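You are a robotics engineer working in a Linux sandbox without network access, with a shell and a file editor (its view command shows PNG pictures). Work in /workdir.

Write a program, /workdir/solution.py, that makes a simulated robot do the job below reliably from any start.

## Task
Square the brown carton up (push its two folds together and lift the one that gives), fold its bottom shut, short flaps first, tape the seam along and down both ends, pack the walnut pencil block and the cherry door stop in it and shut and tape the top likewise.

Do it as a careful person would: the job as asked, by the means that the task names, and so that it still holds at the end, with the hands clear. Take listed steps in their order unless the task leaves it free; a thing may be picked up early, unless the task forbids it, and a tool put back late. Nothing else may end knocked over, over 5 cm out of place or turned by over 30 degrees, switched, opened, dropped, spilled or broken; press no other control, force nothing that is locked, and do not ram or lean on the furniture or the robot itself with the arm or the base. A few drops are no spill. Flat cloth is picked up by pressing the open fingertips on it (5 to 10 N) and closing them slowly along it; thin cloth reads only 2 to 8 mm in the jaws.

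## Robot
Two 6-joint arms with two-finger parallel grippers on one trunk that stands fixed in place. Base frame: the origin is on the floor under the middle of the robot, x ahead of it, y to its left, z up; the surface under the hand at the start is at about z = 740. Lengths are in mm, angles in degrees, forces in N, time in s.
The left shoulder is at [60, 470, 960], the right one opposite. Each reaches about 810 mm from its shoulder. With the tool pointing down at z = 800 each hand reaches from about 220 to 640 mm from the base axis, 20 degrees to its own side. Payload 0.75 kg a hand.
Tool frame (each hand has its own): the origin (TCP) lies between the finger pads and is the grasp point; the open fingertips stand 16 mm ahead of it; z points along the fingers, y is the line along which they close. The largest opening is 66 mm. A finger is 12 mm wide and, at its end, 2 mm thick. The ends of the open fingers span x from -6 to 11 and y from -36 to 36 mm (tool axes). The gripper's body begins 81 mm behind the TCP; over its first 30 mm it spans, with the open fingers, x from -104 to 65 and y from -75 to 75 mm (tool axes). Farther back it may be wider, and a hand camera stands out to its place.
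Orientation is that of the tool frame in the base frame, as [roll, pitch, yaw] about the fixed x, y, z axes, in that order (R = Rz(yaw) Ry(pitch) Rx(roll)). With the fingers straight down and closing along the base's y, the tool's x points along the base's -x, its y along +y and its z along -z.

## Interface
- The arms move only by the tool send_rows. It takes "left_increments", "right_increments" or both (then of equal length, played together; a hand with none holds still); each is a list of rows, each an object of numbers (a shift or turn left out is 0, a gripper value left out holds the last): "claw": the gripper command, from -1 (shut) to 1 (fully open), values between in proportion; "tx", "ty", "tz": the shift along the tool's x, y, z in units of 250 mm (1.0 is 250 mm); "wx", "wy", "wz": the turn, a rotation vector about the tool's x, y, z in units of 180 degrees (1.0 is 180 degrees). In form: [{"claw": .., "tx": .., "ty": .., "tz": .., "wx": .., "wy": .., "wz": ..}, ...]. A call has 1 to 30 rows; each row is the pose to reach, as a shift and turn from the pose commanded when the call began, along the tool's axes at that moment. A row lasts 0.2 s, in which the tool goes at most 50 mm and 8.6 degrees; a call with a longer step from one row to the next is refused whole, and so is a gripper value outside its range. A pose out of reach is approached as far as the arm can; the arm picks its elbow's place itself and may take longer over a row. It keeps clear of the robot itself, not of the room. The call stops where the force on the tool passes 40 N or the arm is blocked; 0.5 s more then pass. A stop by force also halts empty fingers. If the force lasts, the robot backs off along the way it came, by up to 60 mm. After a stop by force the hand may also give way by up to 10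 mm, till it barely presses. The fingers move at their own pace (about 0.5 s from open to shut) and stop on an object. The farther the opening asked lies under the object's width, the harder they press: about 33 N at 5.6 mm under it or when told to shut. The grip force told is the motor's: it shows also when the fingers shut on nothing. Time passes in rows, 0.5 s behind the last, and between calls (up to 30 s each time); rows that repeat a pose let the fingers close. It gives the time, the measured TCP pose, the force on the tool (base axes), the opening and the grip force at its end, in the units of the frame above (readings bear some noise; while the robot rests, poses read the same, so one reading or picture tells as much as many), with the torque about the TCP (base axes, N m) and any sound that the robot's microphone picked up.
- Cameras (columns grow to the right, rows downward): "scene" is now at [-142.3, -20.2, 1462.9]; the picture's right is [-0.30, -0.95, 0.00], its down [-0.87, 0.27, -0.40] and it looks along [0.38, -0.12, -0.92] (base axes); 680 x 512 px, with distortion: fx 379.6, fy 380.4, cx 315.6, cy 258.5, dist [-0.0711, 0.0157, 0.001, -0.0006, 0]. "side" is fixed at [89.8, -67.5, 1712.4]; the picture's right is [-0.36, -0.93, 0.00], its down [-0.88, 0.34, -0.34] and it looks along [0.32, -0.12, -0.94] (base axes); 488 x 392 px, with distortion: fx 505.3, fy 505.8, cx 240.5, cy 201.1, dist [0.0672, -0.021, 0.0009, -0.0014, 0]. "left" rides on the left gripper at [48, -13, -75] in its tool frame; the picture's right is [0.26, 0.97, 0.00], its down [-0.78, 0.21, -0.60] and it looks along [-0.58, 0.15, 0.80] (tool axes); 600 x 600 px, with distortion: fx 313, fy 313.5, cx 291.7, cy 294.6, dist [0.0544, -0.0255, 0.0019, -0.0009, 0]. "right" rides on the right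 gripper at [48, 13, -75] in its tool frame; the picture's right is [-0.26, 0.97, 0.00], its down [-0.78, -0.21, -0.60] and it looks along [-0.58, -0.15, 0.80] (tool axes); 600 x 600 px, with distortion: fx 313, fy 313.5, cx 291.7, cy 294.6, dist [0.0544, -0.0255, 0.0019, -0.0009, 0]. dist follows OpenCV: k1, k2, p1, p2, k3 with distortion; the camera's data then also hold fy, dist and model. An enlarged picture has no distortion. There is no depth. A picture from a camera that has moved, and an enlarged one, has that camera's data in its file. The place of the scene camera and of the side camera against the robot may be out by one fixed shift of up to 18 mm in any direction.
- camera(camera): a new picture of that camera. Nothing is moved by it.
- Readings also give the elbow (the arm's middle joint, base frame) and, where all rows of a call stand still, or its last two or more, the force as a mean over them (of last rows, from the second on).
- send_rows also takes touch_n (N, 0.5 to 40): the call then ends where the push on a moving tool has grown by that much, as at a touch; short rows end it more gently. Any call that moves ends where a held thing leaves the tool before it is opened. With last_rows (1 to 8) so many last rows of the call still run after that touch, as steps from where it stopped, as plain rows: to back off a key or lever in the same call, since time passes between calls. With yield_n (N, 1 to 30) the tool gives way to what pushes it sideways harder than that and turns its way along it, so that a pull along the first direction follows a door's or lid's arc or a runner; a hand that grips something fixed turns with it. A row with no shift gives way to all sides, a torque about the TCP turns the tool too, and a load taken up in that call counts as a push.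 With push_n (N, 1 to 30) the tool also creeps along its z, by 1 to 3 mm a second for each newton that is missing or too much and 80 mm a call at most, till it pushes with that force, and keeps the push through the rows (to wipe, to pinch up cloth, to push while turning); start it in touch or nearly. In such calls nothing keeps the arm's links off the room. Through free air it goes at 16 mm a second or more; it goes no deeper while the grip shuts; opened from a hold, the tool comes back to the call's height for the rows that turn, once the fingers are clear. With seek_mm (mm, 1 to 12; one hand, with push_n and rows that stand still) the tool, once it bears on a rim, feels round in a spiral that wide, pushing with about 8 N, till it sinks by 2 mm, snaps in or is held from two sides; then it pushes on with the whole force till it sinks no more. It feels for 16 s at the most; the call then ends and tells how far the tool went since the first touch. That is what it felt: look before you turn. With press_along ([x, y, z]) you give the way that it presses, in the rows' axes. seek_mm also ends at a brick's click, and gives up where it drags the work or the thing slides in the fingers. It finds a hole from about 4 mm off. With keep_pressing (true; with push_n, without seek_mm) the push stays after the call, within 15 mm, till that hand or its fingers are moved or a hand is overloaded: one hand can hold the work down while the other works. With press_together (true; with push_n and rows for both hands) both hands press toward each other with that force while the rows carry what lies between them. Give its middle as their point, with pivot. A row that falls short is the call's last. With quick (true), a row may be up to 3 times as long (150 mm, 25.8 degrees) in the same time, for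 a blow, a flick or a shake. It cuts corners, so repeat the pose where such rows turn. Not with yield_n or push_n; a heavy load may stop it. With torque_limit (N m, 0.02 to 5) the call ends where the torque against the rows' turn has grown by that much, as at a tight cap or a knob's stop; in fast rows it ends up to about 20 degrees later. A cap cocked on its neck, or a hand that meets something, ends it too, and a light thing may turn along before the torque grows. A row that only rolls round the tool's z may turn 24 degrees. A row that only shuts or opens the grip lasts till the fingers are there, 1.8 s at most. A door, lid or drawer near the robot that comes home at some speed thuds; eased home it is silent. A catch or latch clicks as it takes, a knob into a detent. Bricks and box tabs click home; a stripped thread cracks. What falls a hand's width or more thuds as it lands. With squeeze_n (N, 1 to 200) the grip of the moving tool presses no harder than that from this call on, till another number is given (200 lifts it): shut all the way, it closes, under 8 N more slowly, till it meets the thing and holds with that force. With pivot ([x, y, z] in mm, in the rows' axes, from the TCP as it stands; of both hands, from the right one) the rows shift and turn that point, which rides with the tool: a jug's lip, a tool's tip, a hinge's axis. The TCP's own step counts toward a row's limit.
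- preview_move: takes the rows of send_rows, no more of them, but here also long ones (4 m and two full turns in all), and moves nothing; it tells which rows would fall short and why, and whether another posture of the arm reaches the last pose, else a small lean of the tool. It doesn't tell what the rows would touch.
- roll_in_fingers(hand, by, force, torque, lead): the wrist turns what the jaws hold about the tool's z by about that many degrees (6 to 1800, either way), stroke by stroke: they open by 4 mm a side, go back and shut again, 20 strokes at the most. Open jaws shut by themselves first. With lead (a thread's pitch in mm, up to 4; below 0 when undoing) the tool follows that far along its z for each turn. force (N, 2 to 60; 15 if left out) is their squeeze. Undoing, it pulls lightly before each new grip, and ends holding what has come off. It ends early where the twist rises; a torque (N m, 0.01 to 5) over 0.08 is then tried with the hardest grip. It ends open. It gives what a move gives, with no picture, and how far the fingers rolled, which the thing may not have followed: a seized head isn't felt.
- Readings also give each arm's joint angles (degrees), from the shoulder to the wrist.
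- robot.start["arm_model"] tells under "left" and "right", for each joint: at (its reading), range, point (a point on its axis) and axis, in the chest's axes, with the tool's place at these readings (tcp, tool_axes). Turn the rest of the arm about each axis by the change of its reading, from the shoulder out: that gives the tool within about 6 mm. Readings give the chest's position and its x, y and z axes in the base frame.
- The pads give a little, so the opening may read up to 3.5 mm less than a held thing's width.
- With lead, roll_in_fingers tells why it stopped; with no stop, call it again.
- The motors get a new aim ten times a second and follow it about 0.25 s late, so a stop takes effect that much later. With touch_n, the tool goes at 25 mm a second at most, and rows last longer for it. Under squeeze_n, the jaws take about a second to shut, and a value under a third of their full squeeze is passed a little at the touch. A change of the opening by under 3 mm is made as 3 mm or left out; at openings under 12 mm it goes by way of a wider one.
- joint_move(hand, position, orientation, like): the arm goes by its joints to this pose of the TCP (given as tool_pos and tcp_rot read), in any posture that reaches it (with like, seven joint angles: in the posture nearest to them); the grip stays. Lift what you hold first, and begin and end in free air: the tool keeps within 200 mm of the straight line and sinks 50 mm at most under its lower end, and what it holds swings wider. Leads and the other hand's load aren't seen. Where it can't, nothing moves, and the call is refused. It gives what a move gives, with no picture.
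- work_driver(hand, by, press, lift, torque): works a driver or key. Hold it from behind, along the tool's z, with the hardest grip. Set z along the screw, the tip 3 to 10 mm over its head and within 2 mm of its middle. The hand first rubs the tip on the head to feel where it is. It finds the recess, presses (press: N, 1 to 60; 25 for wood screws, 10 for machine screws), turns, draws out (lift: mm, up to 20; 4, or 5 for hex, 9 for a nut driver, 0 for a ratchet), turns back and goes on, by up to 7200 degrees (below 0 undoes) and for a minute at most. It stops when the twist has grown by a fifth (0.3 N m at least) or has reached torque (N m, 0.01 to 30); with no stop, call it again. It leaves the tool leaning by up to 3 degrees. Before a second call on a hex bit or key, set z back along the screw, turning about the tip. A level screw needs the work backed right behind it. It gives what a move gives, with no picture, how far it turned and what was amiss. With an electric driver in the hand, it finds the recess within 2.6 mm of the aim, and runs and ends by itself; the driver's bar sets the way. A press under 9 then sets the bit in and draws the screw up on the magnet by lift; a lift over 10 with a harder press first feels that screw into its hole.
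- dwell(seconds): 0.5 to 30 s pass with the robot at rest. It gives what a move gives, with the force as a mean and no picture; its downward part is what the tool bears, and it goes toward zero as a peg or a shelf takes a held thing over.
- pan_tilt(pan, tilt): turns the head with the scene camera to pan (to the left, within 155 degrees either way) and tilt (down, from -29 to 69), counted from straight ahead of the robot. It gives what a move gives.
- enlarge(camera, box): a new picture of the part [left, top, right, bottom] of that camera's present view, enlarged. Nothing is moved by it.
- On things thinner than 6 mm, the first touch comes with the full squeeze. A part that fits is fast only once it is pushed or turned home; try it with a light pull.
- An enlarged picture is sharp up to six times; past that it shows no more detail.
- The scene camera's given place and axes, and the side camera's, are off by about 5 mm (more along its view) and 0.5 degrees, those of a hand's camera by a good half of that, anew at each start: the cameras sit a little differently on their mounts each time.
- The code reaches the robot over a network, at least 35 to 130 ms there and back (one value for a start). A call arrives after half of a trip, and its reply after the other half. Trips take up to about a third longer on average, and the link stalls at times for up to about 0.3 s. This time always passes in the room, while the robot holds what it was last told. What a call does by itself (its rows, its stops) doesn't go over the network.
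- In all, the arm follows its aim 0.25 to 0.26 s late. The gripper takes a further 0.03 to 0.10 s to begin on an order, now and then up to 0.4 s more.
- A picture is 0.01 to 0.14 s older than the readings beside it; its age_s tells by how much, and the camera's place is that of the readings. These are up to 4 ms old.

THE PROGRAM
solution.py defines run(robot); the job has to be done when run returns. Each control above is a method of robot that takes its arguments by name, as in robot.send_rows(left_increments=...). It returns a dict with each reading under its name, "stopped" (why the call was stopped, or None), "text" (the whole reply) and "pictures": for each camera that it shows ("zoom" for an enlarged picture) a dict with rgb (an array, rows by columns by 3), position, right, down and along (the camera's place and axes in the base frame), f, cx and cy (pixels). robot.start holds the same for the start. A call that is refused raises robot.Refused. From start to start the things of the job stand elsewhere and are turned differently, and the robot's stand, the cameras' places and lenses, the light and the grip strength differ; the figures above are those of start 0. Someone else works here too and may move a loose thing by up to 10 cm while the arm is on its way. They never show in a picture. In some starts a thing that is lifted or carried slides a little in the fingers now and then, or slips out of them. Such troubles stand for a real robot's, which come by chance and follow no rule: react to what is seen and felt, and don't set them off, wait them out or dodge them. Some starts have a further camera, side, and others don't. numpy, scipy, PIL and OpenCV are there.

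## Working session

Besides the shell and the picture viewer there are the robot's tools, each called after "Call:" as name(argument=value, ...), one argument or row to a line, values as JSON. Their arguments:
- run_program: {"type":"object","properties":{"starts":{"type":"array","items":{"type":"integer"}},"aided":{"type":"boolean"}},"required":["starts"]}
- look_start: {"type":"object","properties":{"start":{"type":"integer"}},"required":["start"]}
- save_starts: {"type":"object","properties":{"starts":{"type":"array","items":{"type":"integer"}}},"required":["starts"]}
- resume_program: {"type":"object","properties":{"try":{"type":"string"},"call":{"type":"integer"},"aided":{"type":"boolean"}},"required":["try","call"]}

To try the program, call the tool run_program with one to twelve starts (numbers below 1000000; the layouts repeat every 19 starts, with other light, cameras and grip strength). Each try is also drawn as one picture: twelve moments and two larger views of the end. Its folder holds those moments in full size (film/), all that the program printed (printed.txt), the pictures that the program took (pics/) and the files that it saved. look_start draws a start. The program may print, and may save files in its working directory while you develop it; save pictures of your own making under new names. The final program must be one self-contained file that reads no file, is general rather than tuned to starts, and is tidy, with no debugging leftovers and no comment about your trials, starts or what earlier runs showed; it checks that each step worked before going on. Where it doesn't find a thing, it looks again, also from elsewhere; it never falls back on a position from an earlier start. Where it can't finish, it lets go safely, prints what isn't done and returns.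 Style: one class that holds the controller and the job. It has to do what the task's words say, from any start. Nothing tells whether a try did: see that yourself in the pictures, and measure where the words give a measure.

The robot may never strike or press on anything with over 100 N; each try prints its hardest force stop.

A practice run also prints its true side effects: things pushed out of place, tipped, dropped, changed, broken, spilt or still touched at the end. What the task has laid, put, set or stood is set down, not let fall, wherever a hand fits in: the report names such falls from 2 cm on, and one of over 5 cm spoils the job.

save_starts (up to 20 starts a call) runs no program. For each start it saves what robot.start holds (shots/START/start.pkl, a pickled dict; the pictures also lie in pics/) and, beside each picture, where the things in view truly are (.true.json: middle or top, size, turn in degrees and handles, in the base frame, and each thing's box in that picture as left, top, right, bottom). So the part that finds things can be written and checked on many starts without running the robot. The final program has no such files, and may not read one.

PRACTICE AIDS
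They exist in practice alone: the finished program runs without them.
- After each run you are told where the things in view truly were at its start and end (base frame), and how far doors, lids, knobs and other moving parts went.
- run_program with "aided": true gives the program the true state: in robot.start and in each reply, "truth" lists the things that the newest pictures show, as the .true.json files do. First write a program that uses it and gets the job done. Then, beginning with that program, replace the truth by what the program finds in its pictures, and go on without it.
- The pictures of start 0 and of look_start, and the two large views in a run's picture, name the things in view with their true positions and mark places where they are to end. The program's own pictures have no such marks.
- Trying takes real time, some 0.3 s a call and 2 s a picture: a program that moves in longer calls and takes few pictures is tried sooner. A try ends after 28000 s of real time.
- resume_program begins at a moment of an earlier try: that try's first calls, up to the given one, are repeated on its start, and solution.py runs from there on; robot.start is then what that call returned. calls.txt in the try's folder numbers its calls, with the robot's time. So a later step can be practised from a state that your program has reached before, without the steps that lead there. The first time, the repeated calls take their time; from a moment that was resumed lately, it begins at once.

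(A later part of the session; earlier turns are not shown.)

```bash
cd /workdir; ls; ls src dev; wc -l src/*; cat src/p1.py
```

```text
dev
pics
runs
shots
solution.py
src
start0
dev:
a1.py
a2.py
a3.py
a4.py
a5.py
a6.py
a7.py
b1.py
b2.py
b3.py
b4.py
b5.py
b6.py
b7.py
core.py
dry.py
e1.py
e10.py
e11.py
e12.py
e13.py
e14.py
e15.py
e16.py
e17.py
e18.py
e19.py
e2.py
e20.py
e21.py
e22.py
e23.py
e24.py
e25.py
e26.py
e27.py
e28.py
e29.py
e3.py
e30.py
e31.py
e32.py
e33.py
e34.py
e35.py
e36.py
e37.py
e38.py
e39.py
e4.py
e40.py
e41.py
e42.py
e43.py
e5.py
e6.py
e7.py
e8.py
e9.py
f1.py
f2.py
fitk.py
lay.py
m.sh
mk.sh
mont.py
nt.py
rect.py
t1.py
toolview.py
vis.py
vt.py

src:
p1.py
p2.py
p3.py
p4.py
  213 src/p1.py
  342 src/p2.py
  266 src/p3.py
  130 src/p4.py
  951 total
"""Set up a flat carton, tape its bottom, pack two wooden things, then shut and tape its top.

Lengths are in mm and angles in degrees. A pose is a pair (position, rotation matrix) in the base frame.
The arms' readings are off by some degrees, so the arms and cameras are first calibrated on the flat
carton. From then on every step is planned from shape models that are fitted to the pictures.
"""
import functools
import itertools
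import math

import cv2
import numpy as np
from scipy.linalg import block_diag
from scipy.ndimage import gaussian_filter1d, maximum_filter1d
from scipy.spatial import ConvexHull
from scipy.spatial.transform import Rotation

# ---------------------------------------------------------------- geometry

AHEAD, LEFT, UP = np.eye(3)
LEVEL = np.array([1., 1., 0.])
TABLE = 740.


def sin(angle):
    return math.sin(math.radians(angle))


def cos(angle):
    return math.cos(math.radians(angle))


def wrap(angle, period=360):
    return (angle + period / 2) % period - period / 2


def norm(v):
    return np.linalg.norm(v, axis=-1)


def unit(v):
    return np.asarray(v, float) / norm(v)


def ramp(value, zero, one):
    return np.clip((value - zero) / (one - zero), 0, 1)


def spin(vector):
    """The rotation matrix of a rotation vector."""
    return cv2.Rodrigues(np.radians(np.asarray(vector, float)))[0]


def turn_of(R):
    """The rotation vector of a rotation matrix."""
    return np.degrees(Rotation.from_matrix(R).as_rotvec())


def heading(v):
    return math.degrees(math.atan2(v[1], v[0]))


def toward(bearing):
    return np.array([cos(bearing), sin(bearing), 0.])


def frame(z, x):
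    """The axes with this z, and with x as near to the given one as can be."""
    z = unit(z)
    x = unit(x - z * (x @ z))
    return np.column_stack([x, np.cross(z, x), z])


def pointing(bearing, dip, roll=0):
    """Tool axes with the fingers toward a bearing and below the level; at roll 0 the jaws are level."""
    ahead = toward(bearing)
    return frame(cos(dip) * ahead - sin(dip) * UP, -sin(dip) * ahead - cos(dip) * UP) @ spin(roll * UP)


def compose(a, b):
    return a[0] + a[1] @ b[0], a[1] @ b[1]


def invert(pose):
    return -pose[1].T @ pose[0], pose[1].T


def shifted(pose, offset):
    return pose[0] + offset, pose[1]


def swung(pose, centre, turn):
    """The pose after a turn (a rotation vector) about a point."""
    R = spin(turn)
    return centre + R @ (pose[0] - centre), R @ pose[1]


def between(a, b, t):
    return a[0] + t * (b[0] - a[0]), a[1] @ spin(t * turn_of(a[1].T @ b[1]))


def block(x, y, z):
    """An axis-parallel box from its spans, as (middle, axes, half sizes)."""
    spans = np.array([x, y, z], float)
    return spans.mean(1), np.eye(3), np.abs(spans[:, 1] - spans[:, 0]) / 2


def placed(pose, boxes):
    return [compose(pose, box) + (box[2],) for box in boxes]


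def skin(boxes, step=18):
    """Points on the faces of boxes."""
    points = []
    for middle, R, half in boxes:
        grid = np.stack(np.meshgrid(*[np.linspace(-1, 1, int(2 * h / step) + 2) for h in half]), -1).reshape(-1, 3)
        points.append(middle + (grid[np.abs(grid).max(1) == 1] * half) @ R.T)
    return np.vstack(points)


def distance(clouds, boxes, limit=60.):
    """For each cloud of points, its distance to the nearest box, up to a limit; below zero if it is in one."""
    clouds = np.asarray(clouds)
    least, low, high = np.full(len(clouds), limit), clouds.min(1), clouds.max(1)
    for middle, R, half in boxes:
        extent = np.abs(R) @ half + limit
        near = ((low < middle + extent) & (high > middle - extent)).all(1)
        if near.any():
            out = np.abs((clouds[near] - middle) @ R) - half
            least[near] = np.minimum(least[near], (norm(np.maximum(out, 0)) + np.minimum(out.max(-1), 0)).min(1))
    return least


# ---------------------------------------------------------------- the robot's build

HANDS = ('left', 'right')
SHOULDER = {'left': np.array([60., 470., 960.]), 'right': np.array([60., -470., 960.])}
JOINT_SIGNS = {'left': np.array([-1., 1, 1, -1, 1, -1]), 'right': np.ones(6)}
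JOINT_RANGE = np.array([[-175., -104, 24, -175, 4, -175], [175., 70, 178, 175, 126, 175]])
JOINT_STIFFNESS = np.array([95., 400, 200, 40, 90, 25])  # N m per radian
JOINT_LAG = np.array([[.13, 1.45, .35, .25, .2, .15], [-.13, -.35, -.45, -.25, -.2, -.25]])  # falling, rising
UPPER_ARM, FOREARM, WRIST = np.array([60., 0., 300.]), 300., 200.
FLANGE = np.array([[0., 0, 1], [0, 1, 0], [-1, 0, 0]])
FULL_OPENING = 66.
BASE_PLATE = block((-300, 185), (-800, 800), (780, 833))
TABLE_TOP = block((150, 1200), (-1200, 1200), (TABLE - 200, TABLE))
# What the readings may be off by: for each arm its joints, its base, and its camera's place and axes; then the head's
ERROR_SIZES = np.array(([1, 1, 1, 3, 3, 3] + [6] * 3 + [3] * 3 + [.4] * 3) * 2 + [11] * 3 + [.5] * 3)
ERRORS_OF = {'left': slice(0, 15), 'right': slice(15, 30), 'scene': slice(30, 36)}


def forward(hand, joints):
    """The tool's pose, and a point on each joint's axis with the axis."""
    q = joints * JOINT_SIGNS[hand]
    waist = spin(q[0] * UP)
    elbow = SHOULDER[hand] + waist @ spin(q[1] * LEFT) @ UPPER_ARM
    forearm = waist @ spin((q[1] + q[2] - 90) * LEFT)
    wrist = elbow + FOREARM * forearm[:, 0]
    rolled = forearm @ spin(q[3] * AHEAD)
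    palm = rolled @ spin(q[4] * LEFT) @ spin(q[5] * AHEAD)
    points = np.array([SHOULDER[hand], SHOULDER[hand], elbow, wrist, wrist, wrist])
    axes = np.array([UP, waist[:, 1], waist[:, 1], forearm[:, 0], rolled[:, 1], palm[:, 0]])
    return (wrist + WRIST * palm[:, 0], palm @ FLANGE), points, axes * JOINT_SIGNS[hand][:, None]


def inverse(hand, pose):
    """The joint angles for a tool pose, elbow up and wrist bent forward; None if it is too far."""
    x, y, z = pose[0] - WRIST * pose[1][:, 2] - SHOULDER[hand]
    out, upper = math.hypot(x, y), norm(UPPER_ARM)
    span = math.hypot(out, z)
    if not 80 < span < upper + FOREARM - .5:
        return None
    lean = math.atan2(out, z) - math.acos((upper ** 2 + span ** 2 - FOREARM ** 2) / (2 * upper * span))
    shoulder = lean - math.atan2(UPPER_ARM[0], UPPER_ARM[2])
    elbow = (math.atan2(out - upper * math.sin(lean), z - upper * math.cos(lean)) - shoulder + 1) % math.tau - 1
    arm = np.degrees([math.atan2(y, x), shoulder, elbow])
    M = (spin(arm[0] * UP) @ spin((arm[1] + arm[2] - 90) * LEFT)).T @ pose[1] @ FLANGE.T
    wrist = np.degrees([math.atan2(M[1, 0], -M[2, 0]), math.acos(np.clip(M[0, 0], -1, 1)), math.atan2(M[0, 1], M[0, 2])])
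    return np.r_[arm, wrist] * JOINT_SIGNS[hand]


def leeway(joints):
    """How far the joints are from the ends of their ranges; below zero beyond them."""
    return -99. if joints is None else min((joints - JOINT_RANGE[0]).min(), (JOINT_RANGE[1] - joints).min())


def hand_boxes(hand, opening):
    """The gripper in tool axes: fingers, slide, the two cameras and the wrist."""
    side = 1 if hand == 'right' else -1
    fingers = [block((-6 - 20 * f, 11 + 14 * f * f), (s * opening / 2, s * (opening / 2 + 2 + 20 * f)),
                     (16 - 65 * f, 16 - 65 * f + 22)) for f in (1 / 3, 2 / 3, 1) for s in (1, -1)]
    links = block((-20, 20), (-opening / 2 - 30, opening / 2 + 30), (-76, -49))
    return fingers + [links, block((-20, 20), (-77, 77), (-100, -76)), block((-120, -65), (-25, 25), (-137, -93)),
                      block((40, 65), (side, 25 * side), (-98, -75)), block((-60, 30), (-25, 25), (-150, -100)),
                      block((-35, 30), (-28, 28), (-225, -150))]


@functools.lru_cache(None)
def hand_skin(hand, opening):
    return skin(hand_boxes(hand, opening))


def limb_boxes(points, axes):
    """The upper arm and the forearm."""
    return [((a + b) / 2, frame(b - a, axes[1]), np.array([30, 30, norm(b - a) / 2 + 15]))
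            for a, b in ((points[1], points[2]), (points[2], points[3]))]


def tip_at(point, R, across=2.5, sideways=0.):
    """The tool pose that has the fingertips at a point; across picks a place on their width, -6 to 11."""
    return point - R @ [across, sideways, 16], R
```

```bash
cd /workdir; cat src/p2.py
```

```text
# ---------------------------------------------------------------- shapes of the things


def brown(c):
    return ramp(c[..., 1], .03, .09) * ramp(c[..., 2], .1, .2) * ramp(c[..., 0], 3.3, 3.7)


def walnut(c):
    return ramp(c[..., 1], .1, .18) * ramp(c[..., 2], .05, .12) * ramp(c[..., 2], .55, .45) * ramp(c[..., 0], 4.75, 4.45)


def cherry(c):
    return ramp(c[..., 1], .27, .36) * ramp(c[..., 2], .18, .26) * ramp(c[..., 2], .65, .55) * ramp(c[..., 0], 3.7, 4.1)


def red(c):
    return ramp(c[..., 1] - c[..., 2], .15, .3) * ramp(c[..., 1], .25, .4)


def amber(c):
    return ramp(c[..., 1], .12, .22) * ramp(c[..., 2], .2, .35)


def black(c):
    return ramp(c[..., 0], 4.8, 4.4)


def white(c):
    return ramp(np.abs(c[..., 1]) + np.abs(c[..., 2]), .3, .2) * ramp(c[..., 0], 4.5, 4.8)


def green(c):
    return ramp(c[..., 1], -.03, -.09) * ramp(c[..., 2], .05, .12)


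def solid(corners, colour, creases=False, step=9.):
    """A convex body: its face planes, and points strewn along its edges with the two faces that meet there."""
    corners = np.array(corners, float)
    planes = np.unique(ConvexHull(corners).equations.round(5) + 0., axis=0)
    on = np.abs(corners @ planes[:, :3].T + planes[:, 3]) < .02
    points, tangents, faces = [], [], []
    for (a, on_a), (b, on_b) in itertools.combinations(zip(corners, on), 2):
        pair, length = np.flatnonzero(on_a & on_b), norm(b - a)
        if len(pair) == 2 and length > 4.5:
            count = max(1, int(length / step))
            points += [a + (b - a) * (k + .5) / count for k in range(count)]
            tangents += [(b - a) / length] * count
            faces += [pair] * count
    sharp = planes[faces][:, :, :3].prod(1).sum(1) < .8
    return dict(corners=corners, planes=planes, points=np.array(points), tangents=np.array(tangents),
                faces=np.array(faces), crease=sharp & creases, colour=colour, box=block(*zip(corners.min(0), corners.max(0))))


def cuboid(x, y, z):
    return list(itertools.product(x, y, z))


def cylinder(x, y, radius, heights, sides=24):
    return [(x + radius * cos(a), y + radius * sin(a), z) for a in np.arange(sides) * 360 / sides for z in heights]


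LONG, SHORT, CARD, FLAP = 105., 75., 3.4, 75.5  # half sizes inside the carton, card thickness, flap length
HINGE = (50.8, 47.2)  # the long and the short flaps' hinges, from the carton's middle
FLAT = 2.  # the angle at the flat carton's folds
ROLLER, ROLLER_RADIUS = np.array([141., -50., 0.]), 11.  # in the gun's axes: x to its nose, z up as it lies
SHAPES = {
    'carton': [solid(cuboid((-a, a), (-b, b), (-CARD / 2, CARD / 2)), brown)
               for a, b in [(LONG, HINGE[0])] * 2 + [(SHORT, HINGE[1])] * 2]
    + [solid(cuboid((-a, a), (0, FLAP), (-CARD / 2, CARD / 2)), brown) for a in [103.5, 103.5, 71.5, 71.5] * 2],
    'pencil block': [solid(cuboid((-55, 55), (-22, 22), (-19, 19)), walnut, True, 6)],
    'door stop': [solid([(x, y, z) for x, z in ((-60, -17), (-60, 17), (-47, 17), (60, -14), (60, -17)) for y in (-19, 19)],
                        cherry, True, 6)],
    'tape gun': [solid([c for x, y, z in (((-152, -25), 7.5, 13.5), ((-149, -28), 10.5, 13.5), ((-149, -28), 7.5, 16.5))
                        for c in cuboid(x, (-17.7 - y, -17.7 + y), (-z, z))], red, False, 6),
                 solid(cylinder(36, 9.6, 52.5, (-24.5, 24.5)), amber, True),
                 solid(cylinder(36, 9.6, 36, (-25.5, 25.5)), red),
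                 solid(cylinder(*ROLLER[:2], ROLLER_RADIUS, (-25, 25), 12), black)],
    'leaflet': [solid([(x, y + d, z) for x in (-210, 210) for y, z in ((-76, -132), (76, 132)) for d in (0, 2)],
                      white, False, 20)],
    'mat': [solid(cuboid((-299, 299), (-225, 225), (-.5, 0)), green, False, 25)],
}
RESTING_HEIGHT = {'carton': CARD, 'pencil block': 19., 'door stop': 17., 'tape gun': 26.3, 'leaflet': 132., 'mat': 0.}


def lying(name, x, y, yaw):
    """A thing as it lies on the table at the start. The carton's bends are its folds' angle and its eight flaps'."""
    bends = np.r_[FLAT, np.zeros(8)] if name == 'carton' else np.zeros(0)
    return dict(name=name, pose=(np.array([x, y, TABLE + RESTING_HEIGHT[name]]), spin(yaw * UP)), bends=bends)


def varied(thing, change):
    """A thing after a shift, a turn and a change of its bends."""
    position, R = thing['pose']
    return dict(thing, pose=(position + change[:3], spin(change[3:6]) @ R), bends=thing['bends'] + change[6:])


def part_poses(thing):
    """The poses of a thing's bodies. The carton's own pose is its front wall's, with x along it and y from bottom
    to top; its bodies are the front, back, left and right wall, then their bottom flaps, then their top flaps."""
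    if thing['name'] != 'carton':
        return [thing['pose']] * len(SHAPES[thing['name']])
    origin, R = thing['pose']
    along, up, inward = R.T
    s, c = sin(thing['bends'][0]), cos(thing['bends'][0])
    side, normal = c * along + s * inward, c * inward - s * along
    poses = [(origin + SHORT * side + offset + n * CARD / 2, np.array([R @ [m[2], 0, -m[0]], up, n]).T)
             for offset, n in ((-SHORT * side, -inward), (SHORT * side, inward), (-LONG * along, normal), (LONG * along, -normal))
             for m in [n @ R]]
    for k, angle in enumerate(thing['bends'][1:]):
        (middle, wall), end, s, c = poses[k % 4], 1 if k > 3 else -1, sin(angle), cos(angle)
        poses.append((middle + end * HINGE[k % 4 > 1] * up, wall @ [[end, 0, 0], [0, end * c, end * s], [0, -s, c]]))
    return poses


def middle_of(thing):
    return np.mean([pose[0] for pose in part_poses(thing)[:4]], axis=0)


def grounded(thing):
    """The thing as it rests on the table, with one of its axes upright."""
    R = thing['pose'][1]
    upright = R[:, np.abs(R[2]).argmax()]
    thing = dict(thing, pose=swung(thing['pose'], middle_of(thing), np.degrees(np.cross(upright * np.sign(upright[2]), UP))))
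    return dict(thing, pose=shifted(thing['pose'], (TABLE - np.vstack(corners_of(thing))[:, 2].min()) * UP))


def mouth(carton):
    """The standing carton's upper flaps by side: each one's place in bends, its hinge's middle and outward normal."""
    first, poses, flaps = 8 if carton['pose'][1][2, 1] > 0 else 4, part_poses(carton), {}
    for k in range(4):
        normal = poses[k][1][:, 2]
        side = ('far' if normal[0] > 0 else 'near') if k < 2 else ('left' if normal[1] > 0 else 'right')
        flaps[side] = dict(index=first + k - 3, hinge=poses[first + k][0], out=normal, angle=carton['bends'][first + k - 3])
    return flaps


def on_flap(flap, angle, reach, off=0.):
    """For a flap folded in by an angle: a point so far from its hinge and off its outer face, the way from
    the hinge to its edge, and its outer face's normal."""
    edgeward, normal = cos(angle) * UP - sin(angle) * flap['out'], cos(angle) * flap['out'] + sin(angle) * UP
    return flap['hinge'] + reach * edgeward + (CARD / 2 + off) * normal, edgeward, normal


def boxes_of(thing):
    """The room that a thing takes up."""
    if thing['name'] == 'leaflet':
        return placed(thing['pose'], [(np.zeros(3), spin(60 * AHEAD), np.array([210., 153., 4.]))])
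    return [placed(pose, [body['box']])[0] for pose, body in zip(part_poses(thing), SHAPES[thing['name']])]


def corners_of(thing):
    return [body['corners'] @ R.T + p for (p, R), body in zip(part_poses(thing), SHAPES[thing['name']])]


# ---------------------------------------------------------------- fitting shapes to pictures


def log_colours(rgb):
    """Brightness, red over green and green over blue, as logarithms: the ratios hardly change with the light."""
    g = np.log(cv2.GaussianBlur(rgb.astype(np.float32), (0, 0), .8) + 6)
    return np.dstack([g.mean(2), g[..., 0] - g[..., 1], g[..., 1] - g[..., 2]])


def project(lens, camera, points):
    """Pixel places of points; the camera is a pose whose axes are right, down and along the view."""
    fx, fy, cx, cy, k1, k2, p1, p2 = lens
    Q = (points - camera[0]) @ camera[1]
    depth = np.maximum(Q[..., 2], 1.)
    x, y = Q[..., 0] / depth, Q[..., 1] / depth
    r = np.minimum(x * x + y * y, 2.2)
    k = 1 + k1 * r + k2 * r * r
    return np.stack([fx * (x * k + 2 * p1 * x * y + p2 * (r + 2 * x * x)) + cx,
                     fy * (y * k + p1 * (r + 2 * y * y) + 2 * p2 * x * y) + cy], -1)


def sample(image, pixels, border=cv2.BORDER_REPLICATE):
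    pixels = pixels.astype(np.float32)
    return cv2.remap(image, pixels[..., 0], pixels[..., 1], cv2.INTER_LINEAR, borderMode=border)


def hidden(points, eye, normals, offsets):
    """Which points a convex body, given by its face planes, hides from the eye."""
    out, slope = points @ normals.T + offsets, (eye - points) @ normals.T
    slope[np.abs(slope) < 1e-9] = 1e-9
    at = -out / slope
    return np.maximum(np.where(slope < 0, at, 0).max(1), 2 / norm(eye - points)) < np.where(slope > 0, at, 1).min(1)


def shadowed(points, eye, boxes):
    """Which points lie behind any of the boxes."""
    behind = np.zeros(len(points), bool)
    for middle, R, half in boxes:
        if (np.abs((eye - middle) @ R) > half).any():
            normals = np.vstack([R.T, -R.T])
            behind |= hidden(points, eye, normals, -normals @ middle - np.tile(half, 2))
    return behind


def in_place(poses, bodies, points):
    positions, axes = (np.array(v)[bodies] for v in zip(*poses))
    return np.einsum('nij,nj->ni', axes, points) + positions


def outline(thing, eye, screens):
    """The points of a thing's edges that show from the eye: their bodies, and places and tangents in those."""
    shape, poses, found = SHAPES[thing['name']], part_poses(thing), []
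    for k, (body, (p, R)) in enumerate(zip(shape, poses)):
        facing = (body['planes'] @ np.r_[R.T @ (eye - p), 1] > 0)[body['faces']]
        keep = (facing[:, 0] != facing[:, 1]) | (facing[:, 0] & body['crease'])
        if thing['name'] == 'carton':  # a crease that is hardly bent doesn't show
            straight, y = np.abs(thing['bends'][1:]) < 15, body['points'][:, 1]
            keep &= ~((np.abs(y) > HINGE[k > 1] - .1) & straight[k + 4 * (y > 0)] if k < 4 else (y < .1) & straight[k - 4])
        found.append((np.full(keep.sum(), k), body['points'][keep], body['tangents'][keep]))
    bodies, points, tangents = (np.concatenate(v) for v in zip(*found))
    places = in_place(poses, bodies, points)
    seen = ~shadowed(places, eye, screens)
    for k, (body, (p, R)) in enumerate(zip(shape, poses)):
        normals = body['planes'][:, :3] @ R.T
        seen &= (bodies == k) | ~hidden(places, eye, normals, body['planes'][:, 3] - normals @ p + .2 * (len(shape) < 12) - .2)
    return bodies[seen], points[seen], tangents[seen]


def probe(view, model, x, spread):
    """Where a picture should show edges, their outward normals, and how they move with each unknown."""
    thing, camera = model(x, view)
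    shape, poses, lens = SHAPES[thing['name']], part_poses(thing), view['lens']
    bodies, points, tangents = outline(thing, camera[0], view['screens'])
    places = in_place(poses, bodies, points)
    pixels, depth = project(lens, camera, places), (places - camera[0]) @ camera[1][:, 2]
    along, scale = project(lens, camera, in_place(poses, bodies, points + tangents)) - pixels, lens[0] / np.maximum(depth, 1)
    ok = ((pixels > 3) & (pixels < np.array(view['log'].shape[1::-1]) - 4)).all(1) & (depth > 25) & (norm(along) > .25 * scale)
    if ok.sum() < 4:
        return None
    bodies, points, pixels, along = bodies[ok], points[ok], pixels[ok], along[ok] / norm(along[ok])[:, None]
    middles = np.array([body['corners'].mean(0) for body in shape])[bodies]
    inward = project(lens, camera, in_place(poses, bodies, points + .05 * (middles - points))) - pixels
    normals = along @ [[0, 1], [-1, 0]]
    normals *= np.where((inward * normals).sum(1) > 0, -1, 1)[:, None]
    slopes = []
    for column in spread.T:
        other, moved = model(x + .02 * column, view)
        slopes.append(((project(lens, moved, in_place(part_poses(other), bodies, points)) - pixels) * normals).sum(1) / .02)
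    return dict(log=view['log'], pixels=pixels, normals=normals, along=along, slopes=np.array(slopes).T, scale=scale[ok],
                colours=np.array([body['colour'] for body in shape])[bodies])


def edge_profile(p, reach):
    """Contrast along each probe's normal, and how well the colour on its inner side suits the body."""
    across = p['pixels'][:, None] + p['normals'][:, None] * np.arange(-reach - 4, reach + 5.)[:, None]
    strip = sum(sample(p['log'], across + k * p['along'][:, None]) for k in (-4, -2, 0, 2, 4)) / 5
    contrast = norm((strip[:, 5:-3] - strip[:, 3:-5]) * [.5, 1.2, .7])
    inner, suits = (strip[:, :-8] + strip[:, 1:-7]) / 2, np.zeros_like(contrast)
    for colour in set(p['colours']):
        suits[p['colours'] == colour] = colour(inner[p['colours'] == colour])
    strength = contrast ** 2 / (contrast ** 2 + .03 ** 2) * suits * (contrast >= maximum_filter1d(contrast, 3, axis=1))
    return contrast, strength


def narrow(probes, mean, cov, rng, rounds=8, count=900):
    """Narrow a cloud of guesses down to those whose edges lie on edges of the pictures."""
    root = np.linalg.cholesky(cov)
    slopes = np.vstack([p['slopes'] for p in probes]) @ root
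    sizes, modes = np.linalg.eigh(slopes.T @ slopes / len(slopes))
    felt = sizes >= min(.05, sizes[-1])
    slopes, basis, rest = slopes @ modes[:, felt], root @ modes[:, felt], root @ modes[:, ~felt]
    reach = int(np.clip(3 * norm(slopes).max(), 8, 110))
    strength = np.vstack([edge_profile(p, reach)[1] for p in probes])
    blurred = np.array([np.minimum(gaussian_filter1d(strength, w, axis=1, mode='constant') * w * 2.5,
                                   maximum_filter1d(strength, 4 * w + 1, axis=1)) for w in (1, 2, 4, 8, 16, 32)], np.float32)
    rows, centre, cloud = np.arange(len(slopes)), np.zeros(felt.sum()), np.eye(felt.sum())
    for _ in range(rounds):
        root = np.linalg.cholesky(cloud)
        table = blurred[np.clip(np.round(np.log2(.4 * norm(slopes @ root) + 1e-6)), 0, 5).astype(int), rows].ravel()
        guesses = centre + rng.standard_normal((count, len(centre))) @ root.T
        index = np.clip(np.rint(guesses @ slopes.T).astype(int) + reach, 0, 2 * reach) + rows * (2 * reach + 1)
        score = min(.25, 60 / len(rows)) * table[index].sum(1) - .5 * ((guesses @ basis.T + mean) ** 2).sum(1)
        best = guesses[np.argsort(-score)[:count // 12]]
        centre, cloud = best.mean(0), .75 * np.cov(best.T).reshape(cloud.shape) + .25 * cloud
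    return basis @ centre, 3 * basis @ cloud @ basis.T + rest @ rest.T + .004 * np.eye(len(mean))


def polish(probes, mean, width):
    """One least-squares step onto the nearest edges. Also gives the covariance and how well each point hit."""
    reach, found = int(3 * width + 2), []
    for p in probes:
        contrast, strength = edge_profile(p, reach)
        a, b, c = contrast[:, :-2], contrast[:, 1:-1], contrast[:, 2:]
        at = np.arange(1 - reach, reach) + np.clip(.5 * (a - c) / np.minimum(a - 2 * b + c, -1e-6), -.5, .5)
        merit = strength[:, 1:-1] * np.exp(-.5 * (at / (width * np.maximum(1, p['scale'] / 1.5))[:, None]) ** 2)
        best = np.arange(len(merit)), merit.argmax(1)
        found.append((at[best], merit[best], np.hypot(.7, .9 * p['scale'])))
    offsets, hits, noise = (np.concatenate(v) for v in zip(*found))
    slopes, weights = np.vstack([p['slopes'] for p in probes]), hits * (hits > .1) / noise ** 2 / 4
    cov = np.linalg.inv(slopes.T @ (slopes * weights[:, None]) + np.eye(len(mean)))
    return cov @ (slopes.T @ (weights * offsets) - mean), cov, hits


def fit(views, model, start, spread, sweeps=2):
    """Fit unknowns to pictures. model(x, view) gives a thing and the camera; the prior is start + spread @ noise.
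    The result's match is the share of the expected edge points that were found."""
    spread = spread[:, spread.any(0)]
    rng, z, cov = np.random.default_rng(0), np.zeros(spread.shape[1]), np.eye(spread.shape[1])
    for width in [0] * sweeps + [2.5, 1.8, 1.5, 1.5]:
        probes = [p for p in (probe(view, model, start + spread @ z, spread) for view in views) if p]
        if not probes:
            return dict(x=start, cov=spread @ spread.T, match=0., hits=0.)
        if width:
            step, cov, hits = polish(probes, z, width)
        else:
            step, cov = narrow(probes, z, cov, rng)
        z = z + step
    return dict(x=start + spread @ z, cov=spread @ cov @ spread.T, match=hits.sum() / max(len(hits), 25), hits=hits.sum())


def likely_places(view, camera, thing, reach, turns, count=5, cell=4.):
    """Copies of a thing, shifted over the table and turned, whose silhouette has its colours and stands out."""
    middle, eye, pad = middle_of(thing), camera[0], 380
    cells = np.array([np.arange(-r - pad, r + pad + 1, cell) for r in reach], object)
    grid = np.stack(np.meshgrid(*cells, [0], indexing='ij'), -1)[:, :, 0].astype(float) + middle
    picture = sample(view['log'], project(view['lens'], camera, grid), cv2.BORDER_CONSTANT)
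    shape, size, found = SHAPES[thing['name']], int(2 * pad / cell) + 1, []
    maps = {colour: colour(picture).astype(np.float32) for colour in {body['colour'] for body in shape}}
    for turn in turns:
        guess, masks = dict(thing, pose=swung(thing['pose'], middle, turn * UP)), np.zeros((size, size), np.uint8)
        for k, corners in enumerate(corners_of(guess)):
            flat = eye + (corners - eye) * ((middle[2] - eye[2]) / (corners[:, 2:] - eye[2]))
            cv2.fillConvexPoly(masks, cv2.convexHull(np.rint((flat - middle + pad)[:, 1::-1] / cell).astype(np.int32)), k + 1)
        ring = (cv2.dilate(masks, np.ones((11, 11))) > 0) & (cv2.dilate(masks, np.ones((3, 3))) == 0)
        score = 0
        for colour, image in maps.items():
            inside = np.isin(masks, [k + 1 for k, body in enumerate(shape) if body['colour'] is colour])
            kernel = inside / (masks > 0).sum() - ring / ring.sum() * inside.sum() / (masks > 0).sum()
            score = score + cv2.matchTemplate(image, kernel.astype(np.float32), cv2.TM_CCORR)
        for i, j in np.argwhere(score == cv2.dilate(score, np.ones((15, 15)))):
            found.append((score[i, j], turn, np.array([i * cell - reach[0], j * cell - reach[1], 0])))
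    chosen = []
    for score, turn, shift in sorted(found, key=lambda f: -f[0])[:200]:
        if all(norm(shift - s) > 25 or abs(wrap(turn - t)) > 25 for t, s in chosen):
            chosen.append((turn, shift))
    return [dict(thing, pose=shifted(swung(thing['pose'], middle, turn * UP), shift)) for turn, shift in chosen[:count]]
```

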